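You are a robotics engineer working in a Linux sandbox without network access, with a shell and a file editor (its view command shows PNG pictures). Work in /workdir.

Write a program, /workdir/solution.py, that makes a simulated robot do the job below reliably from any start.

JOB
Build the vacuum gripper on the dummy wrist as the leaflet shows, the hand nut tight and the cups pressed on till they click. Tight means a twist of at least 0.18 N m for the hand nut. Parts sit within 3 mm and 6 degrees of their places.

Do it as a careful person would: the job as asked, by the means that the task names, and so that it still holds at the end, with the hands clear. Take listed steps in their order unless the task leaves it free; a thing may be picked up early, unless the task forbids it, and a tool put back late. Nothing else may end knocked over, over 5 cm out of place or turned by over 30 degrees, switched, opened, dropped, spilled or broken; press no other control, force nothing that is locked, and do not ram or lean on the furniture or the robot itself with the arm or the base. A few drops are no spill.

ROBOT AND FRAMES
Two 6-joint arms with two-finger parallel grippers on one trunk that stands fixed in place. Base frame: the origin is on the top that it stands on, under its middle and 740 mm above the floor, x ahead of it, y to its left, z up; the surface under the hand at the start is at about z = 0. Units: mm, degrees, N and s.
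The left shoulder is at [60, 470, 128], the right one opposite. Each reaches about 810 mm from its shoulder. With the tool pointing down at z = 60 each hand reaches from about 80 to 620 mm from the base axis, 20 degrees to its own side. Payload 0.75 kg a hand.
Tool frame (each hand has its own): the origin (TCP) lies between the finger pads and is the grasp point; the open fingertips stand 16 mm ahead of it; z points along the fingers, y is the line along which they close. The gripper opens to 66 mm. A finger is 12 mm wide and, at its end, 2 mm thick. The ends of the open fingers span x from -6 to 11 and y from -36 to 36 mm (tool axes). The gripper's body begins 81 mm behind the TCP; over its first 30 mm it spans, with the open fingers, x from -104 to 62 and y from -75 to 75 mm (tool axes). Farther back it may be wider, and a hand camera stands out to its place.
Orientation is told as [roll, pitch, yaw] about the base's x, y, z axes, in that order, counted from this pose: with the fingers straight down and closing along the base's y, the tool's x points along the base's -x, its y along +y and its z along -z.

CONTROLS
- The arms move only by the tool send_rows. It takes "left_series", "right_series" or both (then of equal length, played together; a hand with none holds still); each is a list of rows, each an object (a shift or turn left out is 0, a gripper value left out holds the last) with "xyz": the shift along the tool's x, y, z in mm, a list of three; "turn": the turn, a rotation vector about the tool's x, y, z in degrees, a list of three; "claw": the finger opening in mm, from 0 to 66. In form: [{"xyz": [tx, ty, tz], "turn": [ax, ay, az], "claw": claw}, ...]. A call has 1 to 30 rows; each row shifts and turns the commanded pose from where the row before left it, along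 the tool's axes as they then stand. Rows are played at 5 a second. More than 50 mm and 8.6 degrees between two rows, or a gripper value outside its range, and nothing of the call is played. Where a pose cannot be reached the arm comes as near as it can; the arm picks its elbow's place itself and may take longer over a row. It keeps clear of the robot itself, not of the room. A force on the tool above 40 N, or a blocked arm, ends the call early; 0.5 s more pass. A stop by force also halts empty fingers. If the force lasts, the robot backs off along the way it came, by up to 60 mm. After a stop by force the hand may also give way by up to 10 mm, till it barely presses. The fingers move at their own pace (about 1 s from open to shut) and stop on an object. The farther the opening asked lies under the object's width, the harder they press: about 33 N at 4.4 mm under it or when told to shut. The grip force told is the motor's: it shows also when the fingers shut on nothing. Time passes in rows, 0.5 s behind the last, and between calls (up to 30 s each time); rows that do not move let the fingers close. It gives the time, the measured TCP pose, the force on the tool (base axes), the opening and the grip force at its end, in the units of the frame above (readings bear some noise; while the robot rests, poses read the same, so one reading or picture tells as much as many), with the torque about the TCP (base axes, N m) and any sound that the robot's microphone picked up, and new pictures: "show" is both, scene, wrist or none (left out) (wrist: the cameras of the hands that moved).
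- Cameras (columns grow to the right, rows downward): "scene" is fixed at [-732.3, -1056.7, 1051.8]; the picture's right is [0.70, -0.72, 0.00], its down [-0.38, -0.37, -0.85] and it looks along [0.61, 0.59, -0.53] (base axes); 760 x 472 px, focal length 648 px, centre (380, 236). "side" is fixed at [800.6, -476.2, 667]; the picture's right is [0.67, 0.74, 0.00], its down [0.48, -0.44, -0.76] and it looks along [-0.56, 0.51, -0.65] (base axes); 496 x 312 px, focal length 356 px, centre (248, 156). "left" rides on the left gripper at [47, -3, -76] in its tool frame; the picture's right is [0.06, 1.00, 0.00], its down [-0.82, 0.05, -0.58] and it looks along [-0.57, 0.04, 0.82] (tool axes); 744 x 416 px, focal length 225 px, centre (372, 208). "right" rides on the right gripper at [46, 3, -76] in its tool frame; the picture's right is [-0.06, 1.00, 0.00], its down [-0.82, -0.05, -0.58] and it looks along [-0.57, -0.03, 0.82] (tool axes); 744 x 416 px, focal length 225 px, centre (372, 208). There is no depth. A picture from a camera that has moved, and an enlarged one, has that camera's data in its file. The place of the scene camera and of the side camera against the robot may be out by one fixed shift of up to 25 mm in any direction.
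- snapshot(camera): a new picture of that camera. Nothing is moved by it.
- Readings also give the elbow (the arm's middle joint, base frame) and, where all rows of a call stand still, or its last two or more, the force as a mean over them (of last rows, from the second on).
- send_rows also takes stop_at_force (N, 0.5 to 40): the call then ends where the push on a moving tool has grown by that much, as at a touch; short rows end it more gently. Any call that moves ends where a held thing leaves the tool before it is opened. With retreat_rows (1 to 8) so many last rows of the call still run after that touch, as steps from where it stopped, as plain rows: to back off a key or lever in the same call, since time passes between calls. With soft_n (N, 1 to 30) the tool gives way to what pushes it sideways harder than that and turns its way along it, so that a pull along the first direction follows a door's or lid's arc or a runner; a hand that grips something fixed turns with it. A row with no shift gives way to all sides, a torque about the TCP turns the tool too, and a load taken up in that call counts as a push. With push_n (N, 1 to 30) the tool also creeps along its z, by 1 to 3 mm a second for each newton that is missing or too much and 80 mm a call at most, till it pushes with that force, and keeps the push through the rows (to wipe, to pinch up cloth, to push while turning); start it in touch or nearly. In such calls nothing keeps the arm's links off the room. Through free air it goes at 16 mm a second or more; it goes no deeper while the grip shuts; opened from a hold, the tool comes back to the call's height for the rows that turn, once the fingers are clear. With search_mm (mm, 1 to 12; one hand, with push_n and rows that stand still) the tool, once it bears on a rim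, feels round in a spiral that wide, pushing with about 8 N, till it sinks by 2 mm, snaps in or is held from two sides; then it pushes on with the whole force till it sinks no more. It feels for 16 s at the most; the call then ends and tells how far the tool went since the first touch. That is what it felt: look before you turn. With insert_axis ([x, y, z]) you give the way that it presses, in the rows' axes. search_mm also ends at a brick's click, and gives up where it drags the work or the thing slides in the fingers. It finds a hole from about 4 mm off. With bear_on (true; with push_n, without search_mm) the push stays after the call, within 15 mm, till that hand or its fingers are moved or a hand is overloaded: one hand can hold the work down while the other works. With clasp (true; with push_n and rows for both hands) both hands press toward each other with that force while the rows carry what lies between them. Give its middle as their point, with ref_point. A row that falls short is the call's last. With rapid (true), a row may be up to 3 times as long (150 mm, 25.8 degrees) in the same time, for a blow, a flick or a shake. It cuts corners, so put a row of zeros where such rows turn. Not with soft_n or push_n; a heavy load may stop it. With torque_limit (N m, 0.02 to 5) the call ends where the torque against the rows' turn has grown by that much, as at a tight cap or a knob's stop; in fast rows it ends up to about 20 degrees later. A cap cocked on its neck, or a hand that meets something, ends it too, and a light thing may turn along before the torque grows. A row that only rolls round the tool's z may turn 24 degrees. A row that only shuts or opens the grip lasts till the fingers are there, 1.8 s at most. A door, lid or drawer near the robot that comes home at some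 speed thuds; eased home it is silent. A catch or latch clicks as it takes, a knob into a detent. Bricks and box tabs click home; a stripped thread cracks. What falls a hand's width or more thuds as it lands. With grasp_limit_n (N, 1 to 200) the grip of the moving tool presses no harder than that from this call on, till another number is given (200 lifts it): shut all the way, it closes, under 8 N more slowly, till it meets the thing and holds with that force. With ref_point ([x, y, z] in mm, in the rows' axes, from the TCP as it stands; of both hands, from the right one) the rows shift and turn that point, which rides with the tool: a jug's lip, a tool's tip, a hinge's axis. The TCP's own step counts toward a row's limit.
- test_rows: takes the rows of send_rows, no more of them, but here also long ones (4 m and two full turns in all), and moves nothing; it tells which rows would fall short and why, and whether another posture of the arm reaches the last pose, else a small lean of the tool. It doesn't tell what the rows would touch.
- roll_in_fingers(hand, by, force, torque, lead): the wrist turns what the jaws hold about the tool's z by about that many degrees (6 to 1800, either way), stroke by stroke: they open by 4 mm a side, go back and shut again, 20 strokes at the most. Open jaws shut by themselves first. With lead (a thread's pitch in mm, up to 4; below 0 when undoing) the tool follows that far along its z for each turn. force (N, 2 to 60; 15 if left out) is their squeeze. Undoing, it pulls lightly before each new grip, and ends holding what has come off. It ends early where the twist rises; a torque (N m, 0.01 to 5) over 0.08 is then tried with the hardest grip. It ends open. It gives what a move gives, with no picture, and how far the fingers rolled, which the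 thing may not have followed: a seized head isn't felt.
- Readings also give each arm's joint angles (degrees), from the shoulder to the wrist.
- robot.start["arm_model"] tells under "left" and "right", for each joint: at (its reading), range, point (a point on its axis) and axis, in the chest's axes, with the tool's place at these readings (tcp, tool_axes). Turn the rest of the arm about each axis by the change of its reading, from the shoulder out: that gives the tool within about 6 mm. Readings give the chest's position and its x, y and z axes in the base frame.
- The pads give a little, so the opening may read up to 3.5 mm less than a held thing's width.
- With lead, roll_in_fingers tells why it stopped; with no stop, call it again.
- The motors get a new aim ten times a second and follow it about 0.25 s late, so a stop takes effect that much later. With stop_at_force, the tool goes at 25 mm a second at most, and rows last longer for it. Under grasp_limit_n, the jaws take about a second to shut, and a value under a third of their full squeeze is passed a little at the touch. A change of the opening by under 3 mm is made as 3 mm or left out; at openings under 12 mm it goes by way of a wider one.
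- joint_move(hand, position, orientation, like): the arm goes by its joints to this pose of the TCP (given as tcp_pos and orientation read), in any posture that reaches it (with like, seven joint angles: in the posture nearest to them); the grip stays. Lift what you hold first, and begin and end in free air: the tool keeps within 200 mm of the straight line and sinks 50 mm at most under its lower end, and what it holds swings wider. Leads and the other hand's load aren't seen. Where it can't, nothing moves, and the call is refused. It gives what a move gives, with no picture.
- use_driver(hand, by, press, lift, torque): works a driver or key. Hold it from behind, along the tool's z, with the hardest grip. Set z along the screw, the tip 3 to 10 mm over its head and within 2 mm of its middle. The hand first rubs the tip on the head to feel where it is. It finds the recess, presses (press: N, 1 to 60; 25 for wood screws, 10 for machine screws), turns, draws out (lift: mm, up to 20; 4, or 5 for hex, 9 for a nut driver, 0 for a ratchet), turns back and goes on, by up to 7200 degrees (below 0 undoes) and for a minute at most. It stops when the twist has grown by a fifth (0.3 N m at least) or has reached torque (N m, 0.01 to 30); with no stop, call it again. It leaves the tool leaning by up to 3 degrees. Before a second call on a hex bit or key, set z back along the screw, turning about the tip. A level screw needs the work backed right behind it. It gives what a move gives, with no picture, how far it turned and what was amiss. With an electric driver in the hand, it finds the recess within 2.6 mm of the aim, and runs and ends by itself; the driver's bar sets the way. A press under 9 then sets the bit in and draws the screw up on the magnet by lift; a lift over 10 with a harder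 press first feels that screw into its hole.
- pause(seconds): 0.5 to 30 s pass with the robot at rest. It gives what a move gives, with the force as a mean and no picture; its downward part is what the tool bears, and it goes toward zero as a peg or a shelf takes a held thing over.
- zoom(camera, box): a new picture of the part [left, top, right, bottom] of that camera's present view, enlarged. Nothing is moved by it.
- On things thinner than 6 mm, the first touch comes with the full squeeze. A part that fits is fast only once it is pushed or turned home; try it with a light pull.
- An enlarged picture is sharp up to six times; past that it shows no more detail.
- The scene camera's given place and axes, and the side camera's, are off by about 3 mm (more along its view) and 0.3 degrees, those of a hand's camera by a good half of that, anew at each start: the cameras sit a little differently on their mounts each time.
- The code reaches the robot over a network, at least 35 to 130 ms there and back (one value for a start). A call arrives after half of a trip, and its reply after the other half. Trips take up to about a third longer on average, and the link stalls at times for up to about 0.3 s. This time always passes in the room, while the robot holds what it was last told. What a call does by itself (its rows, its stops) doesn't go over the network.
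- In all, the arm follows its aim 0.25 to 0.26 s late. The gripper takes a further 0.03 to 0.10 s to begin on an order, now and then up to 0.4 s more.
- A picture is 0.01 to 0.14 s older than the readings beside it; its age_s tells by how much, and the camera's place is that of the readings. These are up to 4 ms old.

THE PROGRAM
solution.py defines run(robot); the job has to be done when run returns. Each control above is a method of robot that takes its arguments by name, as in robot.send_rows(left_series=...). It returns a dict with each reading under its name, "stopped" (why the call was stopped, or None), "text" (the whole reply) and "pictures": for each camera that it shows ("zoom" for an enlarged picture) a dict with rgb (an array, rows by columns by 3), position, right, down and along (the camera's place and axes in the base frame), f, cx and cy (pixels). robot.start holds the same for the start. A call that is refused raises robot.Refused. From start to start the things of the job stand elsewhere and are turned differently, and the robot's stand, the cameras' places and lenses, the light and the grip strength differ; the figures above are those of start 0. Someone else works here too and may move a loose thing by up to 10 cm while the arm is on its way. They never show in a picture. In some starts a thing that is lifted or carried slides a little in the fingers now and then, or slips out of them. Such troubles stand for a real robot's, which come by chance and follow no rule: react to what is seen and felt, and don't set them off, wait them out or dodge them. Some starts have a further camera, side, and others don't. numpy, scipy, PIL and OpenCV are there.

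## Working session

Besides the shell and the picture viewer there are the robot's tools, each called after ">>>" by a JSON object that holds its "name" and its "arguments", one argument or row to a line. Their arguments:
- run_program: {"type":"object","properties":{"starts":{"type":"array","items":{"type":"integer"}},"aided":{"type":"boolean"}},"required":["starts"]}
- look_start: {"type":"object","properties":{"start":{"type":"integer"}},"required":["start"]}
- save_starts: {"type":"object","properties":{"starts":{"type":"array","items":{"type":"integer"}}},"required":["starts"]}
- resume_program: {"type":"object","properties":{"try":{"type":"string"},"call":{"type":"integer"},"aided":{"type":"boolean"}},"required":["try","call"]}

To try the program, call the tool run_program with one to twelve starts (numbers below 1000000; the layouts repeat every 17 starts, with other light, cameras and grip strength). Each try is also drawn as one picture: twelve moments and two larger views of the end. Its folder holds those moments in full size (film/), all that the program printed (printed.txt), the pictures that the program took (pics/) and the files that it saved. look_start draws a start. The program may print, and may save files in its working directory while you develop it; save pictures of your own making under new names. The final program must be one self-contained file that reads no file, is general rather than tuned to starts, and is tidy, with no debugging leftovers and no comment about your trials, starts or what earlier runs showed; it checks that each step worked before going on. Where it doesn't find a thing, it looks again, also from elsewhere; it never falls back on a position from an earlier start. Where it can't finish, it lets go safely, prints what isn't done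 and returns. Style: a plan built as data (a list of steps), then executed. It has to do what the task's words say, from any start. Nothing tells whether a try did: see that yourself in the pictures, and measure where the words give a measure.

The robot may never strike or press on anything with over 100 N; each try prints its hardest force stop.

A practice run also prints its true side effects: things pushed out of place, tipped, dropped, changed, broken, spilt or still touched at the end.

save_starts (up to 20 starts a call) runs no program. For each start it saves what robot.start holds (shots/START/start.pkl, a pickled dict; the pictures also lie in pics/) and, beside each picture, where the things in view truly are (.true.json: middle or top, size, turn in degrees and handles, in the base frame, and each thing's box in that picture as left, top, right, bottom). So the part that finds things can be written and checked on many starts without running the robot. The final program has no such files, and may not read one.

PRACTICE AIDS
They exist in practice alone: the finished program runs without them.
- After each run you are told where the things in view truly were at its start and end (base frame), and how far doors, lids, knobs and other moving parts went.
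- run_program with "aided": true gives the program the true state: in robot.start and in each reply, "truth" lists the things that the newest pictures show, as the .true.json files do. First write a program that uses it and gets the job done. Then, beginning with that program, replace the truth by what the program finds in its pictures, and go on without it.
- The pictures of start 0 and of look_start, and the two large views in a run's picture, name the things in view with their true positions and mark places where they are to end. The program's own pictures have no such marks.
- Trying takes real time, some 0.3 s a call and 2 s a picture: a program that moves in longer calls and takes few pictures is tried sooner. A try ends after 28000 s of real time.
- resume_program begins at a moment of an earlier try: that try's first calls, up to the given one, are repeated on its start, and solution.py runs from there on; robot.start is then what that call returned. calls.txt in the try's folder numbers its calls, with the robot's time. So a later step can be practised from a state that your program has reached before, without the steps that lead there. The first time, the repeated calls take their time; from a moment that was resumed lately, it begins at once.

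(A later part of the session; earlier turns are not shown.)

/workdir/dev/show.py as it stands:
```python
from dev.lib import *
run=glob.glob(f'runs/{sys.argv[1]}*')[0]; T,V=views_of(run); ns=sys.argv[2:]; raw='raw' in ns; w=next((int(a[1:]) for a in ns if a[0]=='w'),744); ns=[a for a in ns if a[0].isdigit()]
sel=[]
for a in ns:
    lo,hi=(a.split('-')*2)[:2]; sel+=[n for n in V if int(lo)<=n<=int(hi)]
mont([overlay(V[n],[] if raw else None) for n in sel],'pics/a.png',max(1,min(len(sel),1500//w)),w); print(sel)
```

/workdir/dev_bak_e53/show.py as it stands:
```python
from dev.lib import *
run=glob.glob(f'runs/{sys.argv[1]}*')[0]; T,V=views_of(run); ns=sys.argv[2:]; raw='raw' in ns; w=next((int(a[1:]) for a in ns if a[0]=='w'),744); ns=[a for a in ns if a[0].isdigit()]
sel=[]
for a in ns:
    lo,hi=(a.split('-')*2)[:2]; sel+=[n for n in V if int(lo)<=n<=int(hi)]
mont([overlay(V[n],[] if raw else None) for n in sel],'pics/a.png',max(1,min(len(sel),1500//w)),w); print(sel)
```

```bash
cd /workdir && W=150 dev/lg 043_start256 'STAGED' 24; echo; W=150 dev/lg 043_start262 'STAGED' 16; echo;  W=150 dev/lg 043_start257 'STAGED DROP stem' 40
```

```text
[96] PRINT STAGED DROP adapter [-65. -1. 177.]
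[96] PRINT fit the adapter: dropped
[102] fit adapter score 0.19 n 218 (205.4 10.6 8.1 | 68.8 tilt 3.7) moved [-14.3 9.5 8.1 3.8 0.9 68.8]
[105] fit adapter score 0.22 n 222 (221.9 -7.0 -6.9 | 69.4 tilt 2.0) moved [ 6.9 -6.6 -6.9 -2. -0.8 69.4]
[109] fit adapter score 0.47 n 120 (208.7 -2.4 -4.8 | 69.4 tilt 3.2) moved [-15.7 1.4 -4.8 3.4 0.4 69.4]
[112] fit adapter score 0.18 n 222 (211.1 15.0 4.9 | 84.2 tilt 1.2) moved [-6.8 5.8 4.9 1.1 -0.7 84.2]
[112] fit adapter score 0.18 n 222 (210.5 9.4 12.4 | 84.2 tilt 1.3) moved [-7.3 5.7 4.7 1.2 -0.9 84.2]
[115] fit adapter score 0.19 n 222 (222.7 -9.9 -3.6 | 85.6 tilt 1.6) moved [ 7. -5.5 -3.6 -1.4 -1. 85.6]
[115] fit adapter score 0.14 n 222 (232.3 -9.6 1.6 | 88.3 tilt 2.6) moved [12.9 -4. -6.1 -2.3 -1.7 88.3]
[123] fit adapter score 0.66 n 53 (233.7 -0.8 0.5 | 69.3 tilt 0.8) moved [23.4 -0.1 0.5 -0.8 -0.3 69.3]
[126] fit adapter score 0.13 n 192 (230.4 -12.4 -5.3 | 1.3 tilt 2.4) moved [ 12. -14.5 -5.3 -1.6 -1.7 1.3]
[129] fit adapter score 0.01 n 92 (231.1 -3.3 -15.5 | -1.1 tilt 4.1) moved [ -4.8 -25.7 -15.5 -4. 0.3 -1.1]
[135] fit adapter score 0.45 n 75 (238.7 -19.7 -5.6 | 159.7 tilt 3.2) moved [ 21.9 13.9 -5.6 -3.4 -2.9 159.7]
[138] fit adapter score 0.14 n 217 (235.0 -27.4 2.1 | 172.0 tilt 1.4) moved [ 11.7 -9.2 2.1 -1.2 1.6 172. ]
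[141] fit adapter score 0.11 n 106 (236.4 -0.7 -0.8 | 0.3 tilt 0.4) moved [ 0.5 2.6 -0.8 0.4 -0. 0.3]
[146] fit adapter score 0.48 n 94 (238.8 -18.2 -5.0 | 159.6 tilt 2.8) moved [ 20.5 8.3 -5. -3.2 -2.3 159.6]
[149] fit adapter score 0.14 n 217 (236.2 -27.5 4.3 | 168.8 tilt 2.0) moved [ 13.5 -8.8 4.3 -2.4 1.6 168.7]
[152] fit adapter score 0.11 n 121 (240.7 1.9 -3.1 | 90.4 tilt 0.9) moved [ 5. 5.3 -3.1 0.6 -0.8 90.4]
[158] fit adapter score 0.68 n 50 (233.8 -0.9 1.9 | 69.2 tilt 1.2) moved [25.6 2.5 1.9 -0.6 -1.1 69.2]
[161] fit adapter score 0.13 n 192 (230.4 -11.2 -8.4 | 0.9 tilt 2.7) moved [ 11.6 -13.8 -8.4 -2.1 -1.7 0.9]
[164] fit adapter score 0.02 n 99 (239.6 8.1 -17.6 | 90.4 tilt 4.7) moved [ 3.7 -12.9 -17.6 -4.1 3.2 90.4]
[169] fit adapter score 0.65 n 59 (233.0 -0.1 -0.6 | 69.3 tilt 0.8) moved [21.3 -3. -0.6 -0.9 -0.2 69.3]
[172] fit adapter score 0.15 n 222 (203.3 -4.5 -0.0 | 69.4 tilt 1.8) moved [-16.6 -6.6 -0. -0.6 1.8 69.4]
[175] fit adapter score 0.02 n 100 (234.9 -6.2 -11.1 | -0.2 tilt 3.9) moved [ -0.2 -27.7 -11.1 -3.9 0.1 -0.2]

[113] PRINT STAGED DROP manifold [-59. -1. 138.]
[113] PRINT fit the manifold: dropped
[119] fit manifold score 0.52 n 277 (147.4 -75.8 -2.5 | 86.4 tilt 1.5) moved [14.8 7.5 -2.5 1. -1.2 3.9]
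[125] fit manifold score 0.42 n 342 (155.7 -70.7 -6.8 | 86.0 tilt 1.7) moved [ 8.3 -3.2 -6.8 -0.8 -1.5 3.4]
[128] fit manifold score 0.46 n 277 (143.6 -90.0 -3.8 | 86.6 tilt 5.0) moved [10.3 8.8 -3.8 5. -0.4 3.8]
[128] fit manifold score 0.46 n 275 (144.6 -84.2 4.1 | 86.6 tilt 5.3) moved [10.3 9.1 -3.6 5.1 -1.4 3.8]
[134] fit manifold score 0.47 n 286 (148.6 -73.1 -1.3 | 86.3 tilt 0.7) moved [ 4.4 2.6 -1.3 0.5 -0.4 3.7]
[134] fit manifold score 0.43 n 285 (150.8 -71.5 3.0 | 86.0 tilt 1.1) moved [ 4.5 4.7 -4.7 0.3 -1.1 3.4]
[139] fit manifold score 0.40 n 358 (145.6 -90.2 -2.1 | 86.5 tilt 1.0) moved [-2.1 5.5 -2.1 0.4 -1. 4. ]
[142] fit manifold score 0.51 n 295 (144.4 -91.6 -2.9 | 86.5 tilt 1.7) moved [-2.7 6.5 -2.9 1.6 -0.6 4.2]
[150] fit manifold score 0.33 n 357 (146.7 -60.3 -4.5 | 86.4 tilt 0.7) moved [ 2.5 6.9 -4.5 -0.5 0.5 4.1]
[153] fit manifold score 0.31 n 357 (146.5 -59.8 -5.1 | 86.4 tilt 0.6) moved [ 3.1 6.8 -5.1 -0.5 0.4 4.1]
[160] fit manifold score 0.33 n 356 (146.2 -70.5 -2.3 | 86.3 tilt 0.5) moved [-8.3 4.4 -2.3 -0.4 -0.1 3.8]
[163] fit manifold score 0.31 n 358 (146.7 -60.2 -3.7 | 86.4 tilt 0.7) moved [ 2.3 6.1 -3.7 -0.5 0.5 3.9]
[171] fit manifold score 0.42 n 358 (145.6 -90.0 -1.7 | 86.5 tilt 1.2) moved [-1.3 6.2 -1.7 0.6 -1. 3.8]
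[174] fit manifold score 0.57 n 283 (144.9 -81.2 -4.3 | 86.5 tilt 1.5) moved [ 7.3 7.5 -4.3 1.5 -0.5 4.2]

[252] PRINT STAGED DROP stem [ 3. -44. 136.]
[252] PRINT fit the stem at -47 mm: dropped
[265] fit stem score 0.00 n 20 (287.2 -213.8 -4.6 | -2.0 tilt 3.6) moved [ 3.5 -18.7 -4.6 -3.5 -0.5 -2. ]
[265] fit stem score 0.00 n 0 (305.5 -206.2 14.9 | -50.8 tilt 98.4) moved [ -9.8 -15.4 39.4 -118.8 -1.8 -19. ]
[265] fit stem score 0.00 n 55 (282.1 -216.4 2.4 | -2.3 tilt 3.3) moved [ 2.1 -18.7 -5.3 -3.3 -0.2 -2.3]
[265] fit stem score 0.00 n 0 (301.1 -208.2 22.4 | -50.7 tilt 98.2) moved [ -9.5 -14.8 38.8 -118.9 -1.8 -18.8]
[265] fit stem score 0.10 n 211 (253.0 -219.7 88.3 | -0.5 tilt 3.2) moved [ 7.9 2.7 8.4 1.2 -2.9 -0.5]
[265] fit stem score 0.29 n 271 (252.6 -186.5 96.2 | 86.1 tilt 101.5) moved [-9. 31.6 25. 89.7 1.5 16.6]
[265] fit stem score 0.14 n 168 (234.7 -229.9 125.4 | 0.2 tilt 3.5) moved [ 8.7 6.1 5.8 2.2 -2.7 0.2]
[265] fit stem score 0.08 n 276 (241.1 -219.3 131.0 | 44.5 tilt 94.2) moved [ -5.4 12.4 33.4 175.5 5.6 20.2]
[266] fit stem score 0.00 n 0 (296.8 -182.2 -7.5 | -2.3 tilt 4.2) moved [ 5.5 -25. -7.5 -4.1 -0.2 -2.3]
[266] fit stem score 0.00 n 0 (300.0 -156.8 -0.4 | -30.9 tilt 95.3) moved [ 7.4 -5.8 28.5 -165.3 1.8 -20.5]
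[266] fit stem score 0.00 n 0 (292.8 -186.1 0.2 | -2.4 tilt 4.3) moved [ 5.5 -25. -7.5 -4.3 -0.2 -2.4]
[266] fit stem score 0.00 n 0 (296.1 -160.6 7.3 | -31.7 tilt 95.2) moved [ 7.4 -5.8 28.5 -165.4 1.9 -20.4]
[266] fit stem score 0.05 n 214 (259.9 -217.9 76.5 | -2.2 tilt 5.1) moved [ 9.6 -21.2 -3.4 -4.7 -2. -2.2]
[266] fit stem score 0.82 n 256 (260.7 -170.8 89.4 | 79.3 tilt 98.5) moved [-2.7 19.7 28.6 97.6 -0.6 15.2]
[266] TAKE stem right slant 0 0 cost 5.1 room 14.6 (348.3 -154.4 0.1 | -0.0 tilt 0.2) q [47. 22. 97. 0. 61. 17.] [ 57. 5. 107. 0. 68. -33.]
[269] fit stem score 0.85 n 189 (345.8 -155.8 -0.1 | 0.0 tilt 0.1) moved [-2.5 -1.4 -0.2 -0.2 0. 0. ]
[272] settled in 0 off [ 0.12 0.41 0.78 -0.01 0.01 -0.18] F [0.6 0.3 2.1] gap 24.0
[274] gap 8.4
[276] fit stem score 0.77 n 99 (258.2 -166.6 99.3 | 90.3 tilt 0.4) moved [1.7 1.4 0.3 0.5 0.1 0.4]
[277] fit build score 0.76 n 186 (258.2 -122.2 -0.4 | 89.1 tilt 0.7) moved [-0.8 1.8 -0.4 0.6 0.4 -0.4]
[281] settled in 0 off [ 0.09 -0.03 14.96 -0.22 -0.12 -0.06] F [-0.2 -0.7 0.7] gap 8.4
[292] lowered 13(-0.2,1.0) 10(0.5,0.6) 9(0.7,0.3) 8(0.9,1.4) 6(0.6,3.9) 6(0.1,3.5) 1(0.4,3.2) 1(0.4,3.3) -1(1.2,2.7) -2(1.4,1.8) -2(1.8,1.5) F [-2.8 -
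[296] fit stem score 0.82 n 190 (260.2 -168.4 69.3 | 89.3 tilt 0.1) moved [ 0.1 -1. 0.7 -0.1 -0.1 -0.1]
[296] STATE stem-87
[296] DRAW stem (260.7 -170.8 89.4 | 79.3 tilt 98.5) ('right', array([ 257., -196., 97.]), 'slant 15', array([ 46., -0., 118., 17., 61., -87.]), 54, a
[326] lowered 78(-0.6,0.1) 75(0.1,-0.9) 70(-1.3,0.4) 65(-1.1,0.7) 60(-0.6,-0.1) 55(-0.7,-0.3) 49(-0.6,-0.6) 45(-1.5,-0.0) 40(-0.8,-0.4) 35(-1.4,-0.6) 
[327] leave gap 16.2 F [-0.9 -0.8 0.4]
[330] fit stem score 0.26 n 272 (289.8 -226.6 6.1 | 87.0 tilt 95.0) moved [ 4. -3.8 7.6 -5.5 -3.5 -1. ]
[333] fit stem score 0.27 n 201 (287.3 -239.2 0.4 | 1.2 tilt 3.0) moved [-6.3 14.4 0.4 2.5 1.6 1.2]
[333] fit stem score 0.43 n 274 (285.7 -229.3 7.2 | 119.2 tilt 98.4) moved [ 2. 21.8 14. 62.4 -0.4 9.2]
[336] fit stem score 0.34 n 194 (297.8 -267.7 -2.0 | 0.4 tilt 2.2) moved [ 3.1 -13.2 -2. -1.9 -1.1 0.4]
[336] fit stem score 0.40 n 286 (284.0 -226.5 14.3 | 109.5 tilt 99.3) moved [-5.1 25.1 13.5 69.8 0.3 11.2]
[340] fit stem score 0.26 n 191 (288.6 -238.5 -2.4 | 0.6 tilt 2.8) moved [-3.5 14.9 -2.4 2.7 0.6 0.6]
[340] fit stem score 0.54 n 266 (287.7 -232.2 7.8 | 110.1 tilt 98.4) moved [ 0.8 22.4 17.4 65.8 -0.8 10.5]
[343] fit stem score 0.25 n 219 (285.6 -237.8 -2.1 | 0.9 tilt 3.3) moved [-7.1 14.9 -2.1 3. 1.4 0.9]
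[343] fit stem score 0.57 n 266 (284.3 -231.5 11.2 | 125.4 tilt 99.8) moved [-1.3 19.7 9.6 55.8 0.9 8.9]
[343] fit stem score 0.23 n 219 (282.7 -239.2 6.3 | 1.5 tilt 2.8) moved [-6. 14.4 -1.4 2.4 1.4 1.5]
[343] fit stem score 0.57 n 266 (282.9 -231.9 13.9 | 125.0 tilt 99.2) moved [ 3.2 20.2 13. 56.1 0.3 8.7]
```

```bash
cd /workdir && W=190 dev/lg 043_start258 'STATE manifold' 26; echo; W=170 dev/lg 043_start239 'STAGED DROP cup' 200 | grep -v 'fit cup score 0.[0-5]' | head -50
```

```text
[123] STATE manifold
[123] TAKE manifold right slant 20 20 cost 9.0 room 52.6 (138.7 165.0 0.1 | 80.2 tilt 0.3) q [83. 53. 47. -1. 60. 4.] [ 53. 16. 100. 16. 48. -46.]
[127] fit manifold score 0.89 n 192 (146.3 166.0 0.3 | 80.0 tilt 1.2) moved [ 2.3 -7.3 0.2 -1. 0.2 -0.1]
[130] settled in 0 off [-0.23 0.22 -0.06 0.1 0.11 -0.01] F [-0.6 0.7 5.9] gap 50.0
[132] gap 36.0
[133] {} t 224.6 stopped in row 20 (right hand): the force on the tool passed its limit at 40 N (the readings are from after the stop) [cmd=meas]
[134] PRINT fit the manifold: the move was stopped: stopped in row 20 (right hand): the force on the tool passed its limit at 40 N (the readings are from after the stop); the commanded pose 
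[137] fit manifold score 0.86 n 180 (146.5 157.9 129.8 | 81.8 tilt 1.5) moved [-0.7 -0.3 0.5 0.2 -0.2 0.1]
[139] fit manifold score 0.85 n 180 (120.6 178.8 27.2 | 80.0 tilt 0.4) moved [-0.7 -0.1 -2.3 0.2 0.1 0. ]
[141] settled in 0 off [-1.05 -0.89 0.43 -0.63 -0.09 0. ] F [-1.4 -6.8 3. ] gap 36.0
[142] lowered 0(-0.9,1.6) F [-0.2 0. 8.4] tilt 0.1
[143] leave gap 36.0 F [1.2 9.5 1.2]
[146] fit manifold score 0.89 n 189 (119.3 182.1 0.0 | 80.1 tilt 0.1) moved [-0.3 -0.1 0. -0.1 0.1 0. ]
[146] TAKE manifold left slant 20 20 cost 9.2 room 55.5 (119.3 182.3 0.0 | 80.1 tilt 0.0) q [-72. -5. 144. -22. 25. 46.] [-63. 41. 59. -10. 63. 31.]
[151] fit manifold score 0.92 n 191 (118.8 181.4 -0.1 | 80.5 tilt 0.6) moved [-0.9 0.3 -0.1 -0.4 -0.4 0.5]
[154] settled in 0 off [-0.27 -0.43 0.34 0.16 0.08 -0.16] F [ 0.6 -1.8 1.8] gap 50.0
[156] gap 36.0
[158] fit manifold score 0.87 n 186 (250.6 -73.2 113.7 | 89.9 tilt 0.5) moved [ 0.2 0.6 0.3 -0.1 -0.3 0. ]
[159] fit build score 0.87 n 135 (305.2 -74.2 -0.7 | 90.0 tilt 0.1) moved [-0.1 -0.1 -0.7 -0. 0.1 0.2]
[164] settled in 1 off [ 0.56 -0.1 39.82 0.59 -0.27 0.25] F [ 2. -5.1 -2.4] gap 36.0
[174] lowered 35(-0.9,0.3) 27(-0.5,1.1) 18(-0.5,0.6) 11(-0.5,1.1) 10(-0.1,0.6) 7(-0.0,0.3) 6(0.4,0.0) 1(0.0,0.6) 1(-0.0,0.1) 1(0.0,0.1) F [ 0.7 0.3 11.7] tilt 0.6
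[178] fit manifold score 0.89 n 166 (304.9 -75.1 59.5 | 89.8 tilt 0.2) moved [-1.1 0.1 1.5 -0.2 0. -0.1]
[178] STATE stem+87
[178] TAKE stem right slant 0 0 cost 0.9 room 38.9 (187.4 -205.5 -1.2 | -0.0 tilt 0.0) q [ 64. 1. 128. -0. 51. 4.] [63. 42. 49. 0. 89. 3.]
[182] fit stem score 0.85 n 190 (190.8 -205.5 -0.8 | -0.3 tilt 0.5) moved [ 3.4 0. 0.4 0.3 -0.4 -0.3]
[185] settled in 0 off [-0.18 0.57 0.52 -0.12 -0.02 0.27] F [ 0.7 -0.2 1.3] gap 23.8

[690] PRINT STAGED DROP cup [ 0. 43. 162.]
[690] PRINT fit the cup at +47 mm: dropped
[714] TAKE cup right slant 0 0 cost 4.4 room 19.4 (259.5 -201.0 -0.0 | -0.1 tilt 0.0) q [ 53. 9. 120. 0. 51. 23.] [ 63. 46. 36. 0. 98. 153.]
[720] fit cup score 0.85 n 166 (200.1 -127.2 24.2 | 179.9 tilt 179.1) moved [-0.1 3.3 -0.2 -0.6 -0.7 0.1]
[721] PRINT fit the cup at +47 mm: the cup is no longer where it was
[722] TAKE cup right slant 1 0 cost 6.0 room 9.2 (402.9 -58.0 -2.5 | 0.5 tilt 0.6) q [50. 43. 63. 1. 74. 49.] [ 63. 46. 36. 0. 98. 153.]
[725] fit cup score 0.87 n 99 (400.2 -58.1 0.6 | 0.6 tilt 0.1) moved [-2.6 -0. 3.1 -0.3 -0.5 0.1]
[728] settled in 0 off [-0.57 -0.15 -0.66 -0.02 0.07 -0.01] F [-1. -0.4 2. ] gap 43.5
[730] gap 17.3
[733] fit cup score 0.73 n 67 (311.3 29.6 137.4 | -86.3 tilt 3.8) moved [ 0. 0.6 0.2 1.8 -1. 3. ]
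[733] fit cup score 0.66 n 79 (311.2 31.5 139.6 | -87.2 tilt 4.9) moved [-2. 0.5 2.3 0.8 1.6 2. ]
[734] fit build score 0.86 n 189 (309.1 -17.4 -0.6 | 90.0 tilt 1.0) moved [ 1.6 1.4 -0.6 0.5 -0.9 -0.4]
[735] {} t 1459.8 heard: thud
[736] {} t 1461.0 heard: thud
[738] settled in 0 off [-0.36 0.05 16.57 0.31 -0.11 -0.16] F [4.6 7.7 2.8] gap 25.7
[743] lowered 14(-0.3,0.2) 13(0.2,0.2) 7(0.4,0.1) 7(0.5,0.2) 7(0.6,0.4) F [4.2 7.1 7.2] tilt 1.1
[744] {'push_n': 9, 'search_mm': 3} t 1475.9 went: [-1.4, 1.3, -7.2] / it sank and bears again, or is held from two sides [cmd=meas]
[745] pressed [-1.4 1.9 -7. ] at (309.0 29.6 110.1 | -86.4 tilt 2.3) F [-3.6 -5.6 -1.5] gap 25.4 rest [-0.1 0.1 0.4] [-3.1 -6. -2.8]
[746] bear 12 off [ 0.19 -0.29 -2.75 -0.39 -0.56 0.25] F [-5. -6.2 15.7] gap 25.4
[747] bear 18 off [-0.03 -0.27 -0.89 -0.58 -0.77 0.35] F [-1.8 -0.6 24.1] gap 25.1
[748] bear 23 off [-0.52 -0.55 -1.34 -0.76 -1.29 0.58] F [ 0.4 2.9 35.6] gap 24.6
[749] {} t 1483.7 the force on the tool passed its limit at 42 N (the readings are from after the stop) [cmd=meas]
[750] PRINT fit the cup at +47 mm: the move was stopped: the force on the tool passed its limit at 42 N (the readings are from after the stop); the commanded pose is now 
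[753] fit cup score 0.78 n 59 (310.8 29.5 138.8 | -89.5 tilt 9.5) moved [ 0.8 1.8 4.7 0.5 -10.8 0. ]
[753] fit cup score 0.64 n 66 (311.1 30.1 139.5 | -89.0 tilt 9.2) moved [ 0.2 2.2 5.4 0.9 -10.3 0.6]
[755] fit cup score 0.79 n 57 (418.8 -59.5 23.4 | -45.0 tilt 1.1) moved [ 0. 0.2 -0.5 -0.6 -0.5 -0.4]
[755] fit cup score 0.71 n 60 (419.2 -59.2 23.8 | -44.5 tilt 1.3) moved [ 0.1 0.7 -0.1 -0.3 -1. 0. ]
[757] settled in 0 off [ 0.5 -0.25 6.61 -0.18 0.07 0.06] F [0.6 1.1 0.8] gap 24.3
[760] lowered 2(0.1,0.1) -0(-0.1,0.1) -1(0.1,0.3) F [ 0.4 -0.6 8.2] tilt 0.2
[761] leave gap 24.3 F [3.9 3.3 4.3]
[764] fit cup score 0.84 n 79 (422.0 -58.7 -1.2 | 0.1 tilt 0.4) moved [ 1.4 0.8 -1.2 0. -0.4 0.1]
[764] TAKE cup right slant 0 0 cost 4.2 room 14.6 (421.9 -58.2 -0.1 | -0.0 tilt 0.0) q [49. 46. 57. 0. 77. 4.] [ 63. 46. 36. 0. 98. 153.]
[768] fit cup score 0.86 n 103 (423.0 -59.1 0.8 | -0.3 tilt 0.6) moved [ 1. -0.9 0.9 -0.6 -0.1 -0.2]
[771] settled in 0 off [ 0.2 -0.37 0.24 0.11 0.23 -0.23] F [0.8 0.6 1.5] gap 44.3
[773] gap 17.0
[776] fit cup score 0.69 n 60 (310.5 27.5 137.2 | -89.9 tilt 1.5) moved [ 1.2 -0.4 1.1 -0.3 -1.4 -0.2]
[776] fit cup score 0.79 n 66 (310.6 28.0 137.9 | -89.7 tilt 1.6) moved [ 0.7 -0.2 1.8 -0.5 -1. 0. ]
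[776] fit cup score 0.77 n 74 (311.0 30.2 146.4 | -89.8 tilt 1.3) moved [-1.9 0.4 10.1 -0.1 -2.7 0. ]
[777] fit build score 0.90 n 209 (309.5 -16.7 -0.2 | 90.4 tilt 0.9) moved [ 2.8 0.5 -0.2 0.3 -0.9 0.1]
[781] settled in 0 off [ 0.01 -0.05 12.46 0.02 -0.04 -0.07] F [ 5.5 11.1 1.1] gap 25.7
[785] lowered 8(0.0,-0.4) 6(0.0,-0.1) 6(-0.1,-0.1) 6(-0.1,-0.0) F [2.9 6. 6.1] tilt 0.6
[786] {'push_n': 9, 'search_mm': 3} t 1543.4 went: [-0.7, -0.6, -4.7] / it sank and bears again, or is held from two sides [cmd=meas]
[787] pressed [-0.7 -0.2 -4.8] at (309.0 27.0 110.4 | -89.3 tilt 1.2) F [-3.7 -6.4 -1.1] gap 25.4 rest [-0.2 0.3 2.9] [-3. -6.4 -2.7]
[791] fit cup score 0.83 n 71 (310.0 29.0 139.6 | -89.1 tilt 1.4) moved [-0.8 0.7 1.4 -0.3 -1.3 0.8]
[791] fit cup score 0.72 n 77 (310.2 30.0 140.8 | -89.7 tilt 0.3) moved [-1.8 0.9 2.5 -0.1 -0.3 0.3]
[792] fit build score 0.90 n 207 (309.0 -18.1 -0.6 | 90.3 tilt 0.8) moved [ 1.5 0.9 -0.6 0.4 -0.7 0.1]
[796] settled in 0 off [-0.8 -0.56 11.83 0.26 -0.03 0.25] F [ 6. 10.3 1.4] gap 25.4
[802] lowered 9(-0.3,-0.0) 7(-0.1,-0.0) 6(-0.3,-0.1) 1(-0.3,-0.4) 1(-0.3,-0.4) 1(-0.3,-0.2) F [2.6 7.4 6.4] tilt 2.0
[803] bear 12 off [-0.37 -0.63 -0.39 -0.41 -0.45 0.2 ] F [-2.8 -3.7 14.6] gap 25.4
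[804] {} t 1563.0 heard: snap
```

```bash
cd /workdir && W=110 dev/lg 043_start239 'STAGED DROP cup' 200 | sed -n '1,/TAKE/p' | awk '$5>0.3'; dev/py dev/show.py 043_start239 693-714 raw w372
```

```text
[690] PRINT STAGED DROP cup [ 0. 43. 162.]
[690] PRINT fit the cup at +47 mm: dropped
[707] fit cup score 0.44 n 18 (307.8 81.0 96.5 | -0.7 tilt 6.7) moved [-2.3 25.8 16.6 6.6 1.5 -0.8]
[707] fit cup score 0.36 n 92 (302.7 40.5 85.4 | 56.4 tilt 67.8) moved [ 2.9 -14.7 2.7 -53.3 0.9 22. ]
[707] fit cup score 0.42 n 37 (311.0 71.1 109.0 | -1.8 tilt 6.4) moved [-2.3 22.4 16.9 6.3 0.9 -1.9]
[707] fit cup score 0.36 n 111 (303.4 38.4 90.1 | 55.5 tilt 68.3) moved [ 8.8 -10.4 -2.7 -52.4 1.4 21.4]
[707] fit cup score 0.49 n 73 (313.3 63.4 120.8 | 0.1 tilt 4.8) moved [-4.7 24.1 10.8 4.5 1.7 0. ]
[707] fit cup score 0.42 n 153 (313.8 24.6 122.5 | 60.8 tilt 83.2) moved [ 0.1 -14.1 7.4 -64.6 0.7 8. ]
[707] fit cup score 0.36 n 80 (316.3 57.2 132.5 | 0.0 tilt 7.3) moved [-4.2 23. 12.9 6.9 2.3 -0.1]
[707] fit cup score 0.40 n 160 (314.7 22.0 126.4 | 59.1 tilt 83.9) moved [ 5.5 -11.5 5. -65.4 1.2 7.5]
[707] fit cup score 0.31 n 75 (318.8 51.0 142.4 | 0.2 tilt 7.9) moved [-5.4 24.2 8.8 7.4 2.8 0. ]
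[711] fit cup score 0.37 n 124 (316.9 29.8 87.5 | 45.0 tilt 69.2) moved [ -0.9 -9.5 -1. -40.7 2.7 16.9]
[711] fit cup score 0.41 n 147 (310.3 27.2 118.4 | 46.0 tilt 82.2) moved [-15. -10.5 -0.4 -44.8 0.3 6.3]
[711] fit cup score 0.35 n 154 (315.3 28.7 94.4 | 45.8 tilt 67.6) moved [ 5. -9.1 -0.7 -41.7 1.1 17.8]
[711] fit cup score 0.37 n 23 (310.3 70.3 109.5 | 3.1 tilt 8.6) moved [-8.6 34.7 -0.5 8.5 1.5 3. ]
[711] fit cup score 0.53 n 151 (308.2 26.1 123.5 | 50.2 tilt 82.6) moved [ -1.8 -9.4 1.8 -43.2 0.9 6.6]
[711] fit cup score 0.40 n 60 (305.5 67.0 121.9 | 2.5 tilt 8.7) moved [-10.2 32.6 2.3 8.6 1.4 2.4]
[711] fit cup score 0.55 n 150 (307.4 25.7 125.6 | 52.1 tilt 83.3) moved [ 6.1 -8.6 3.2 -44.3 1.5 6.6]
[711] fit cup score 0.32 n 99 (312.0 64.3 148.4 | -176.7 tilt 171.1) moved [ 3.7 29.9 -4.8 -8.9 0.3 -3.2]
[711] fit cup score 0.33 n 54 (300.1 64.1 136.2 | 4.9 tilt 9.0) moved [-10.8 31.4 2.6 8.6 2.8 4.7]
[711] fit cup score 0.50 n 122 (307.4 60.8 159.1 | -177.2 tilt 171.3) moved [ 3.5 28.1 -1.5 -8.7 0.2 -2.8]
[714] fit cup score 0.36 n 27 (317.3 65.4 7.3 | 58.3 tilt 69.6) moved [ 0.7 -9.1 1.9 -53.2 3. 21.8]
[714] fit cup score 0.36 n 27 (316.1 63.0 14.8 | 57.8 tilt 69.7) moved [ 0.6 -8.9 1.3 -52.6 3.1 21.5]
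[714] fit cup score 0.36 n 113 (313.7 33.4 86.3 | 56.7 tilt 69.4) moved [ 2.4 -13.7 3.6 -51.4 2.9 21.2]
[714] fit cup score 0.46 n 18 (311.0 74.6 105.6 | 1.7 tilt 10.3) moved [-8.6 31.7 13.5 10. 2.1 1.5]
[714] fit cup score 0.35 n 127 (312.3 30.5 109.8 | 57.5 tilt 82.4) moved [ -5.5 -12.1 5.5 -56.9 0.3 7.8]
[714] fit cup score 0.42 n 155 (310.7 32.7 95.9 | 48.7 tilt 67.4) moved [ 3.9 -10.3 0.6 -46. 0.6 19.1]
[714] fit cup score 0.55 n 100 (310.7 69.0 111.6 | -0.5 tilt 8.6) moved [-7.6 32.2 1.6 8.5 1.4 -0.6]
[714] fit cup score 0.54 n 149 (310.9 24.4 123.6 | 55.4 tilt 82.4) moved [ -1.4 -12. 4.8 -54.8 0.4 7.5]
[714] fit cup score 0.35 n 159 (310.7 62.1 151.5 | -178.0 tilt 169.4) moved [ 7.6 25.4 -17.5 -10.4 2.1 -1.8]
[714] fit cup score 0.33 n 81 (310.8 67.3 125.6 | -1.9 tilt 13.7) moved [-6.8 33.8 6. 13.7 0.6 -2. ]
[714] fit cup score 0.53 n 150 (310.9 24.2 124.1 | 56.8 tilt 82.4) moved [ 7.7 -8.9 4.3 -54.9 0.4 7.7]
[714] TAKE cup right slant 0 0 cost 4.4 room 19.4 (259.5 -201.0 -0.0 | -0.1 tilt 0.0) q [ 53. 9. 120. 0. 51. 2
[695, 696, 698, 701, 702, 704, 706, 707, 710, 711, 713, 714]
```

View /workdir/pics/a.png

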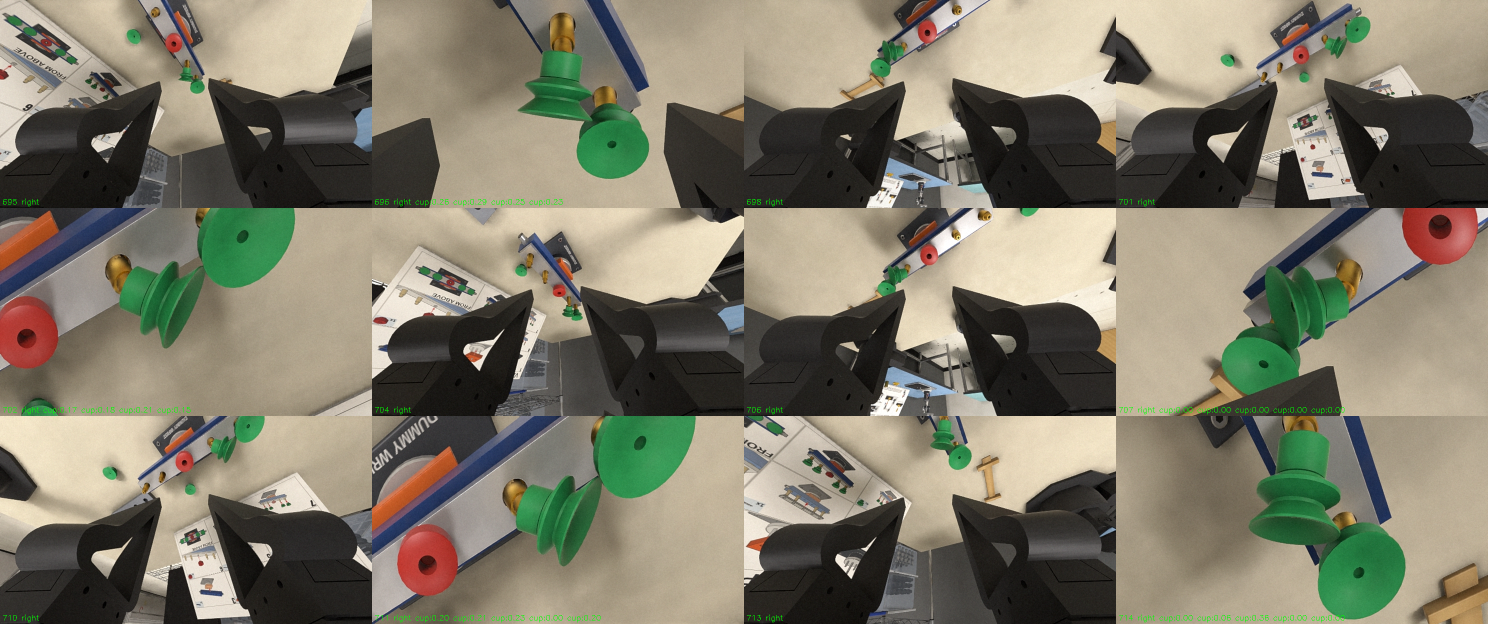

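```bash
cd /workdir; ls dev; wc -l dev/p*.py; cat dev/build.sh; ls -d */ | tail -20
```

```text
build.sh
cal.py
dbg.py
dry.py
e50.py
e51.py
e52.py
e53.py
e54.py
e55.py
e56.py
e57.py
ed.py
fl.py
k.py
lf.py
lg
lib.py
mont.py
p1_geom.py
p2_vision.py
p3_parts.py
p4_arm.py
p5_eyes.py
p6_job.py
p7_job.py
plot.py
py
show.py
sm
st.py
t1.py
t2.py
t3.py
t4.py
t5.py
t_drop.py
t_gap.py
t_nut.py
t_press.py
t_probe.py
t_res.py
x1.py
x10.py
x2.py
x3.py
x4.py
x5.py
x6.py
x7.py
x8.py
x9.py
xa.py
y1.py
y2.py
y3.py
y4.py
y5.py
y6.py
y7.py
y8.py
z1.py
z2.py
z3.py
z4.py
z5.py
z6.py
z7.py
z8.py
z9.py
za.py
  150 dev/p1_geom.py
  292 dev/p2_vision.py
  148 dev/p3_parts.py
  320 dev/p4_arm.py
   94 dev/p5_eyes.py
  313 dev/p6_job.py
  550 dev/p7_job.py
   16 dev/plot.py
 1883 total
#!/bin/bash
# usage: build.sh [extra files]  -> solution.py
cd /workdir; cat dev/p[0-9]_*.py "$@" > solution.py; python3 -m py_compile solution.py && wc -l solution.py
__pycache__/
dev/
dev_bak_e53/
pics/
runs/
shots/
start0/
```

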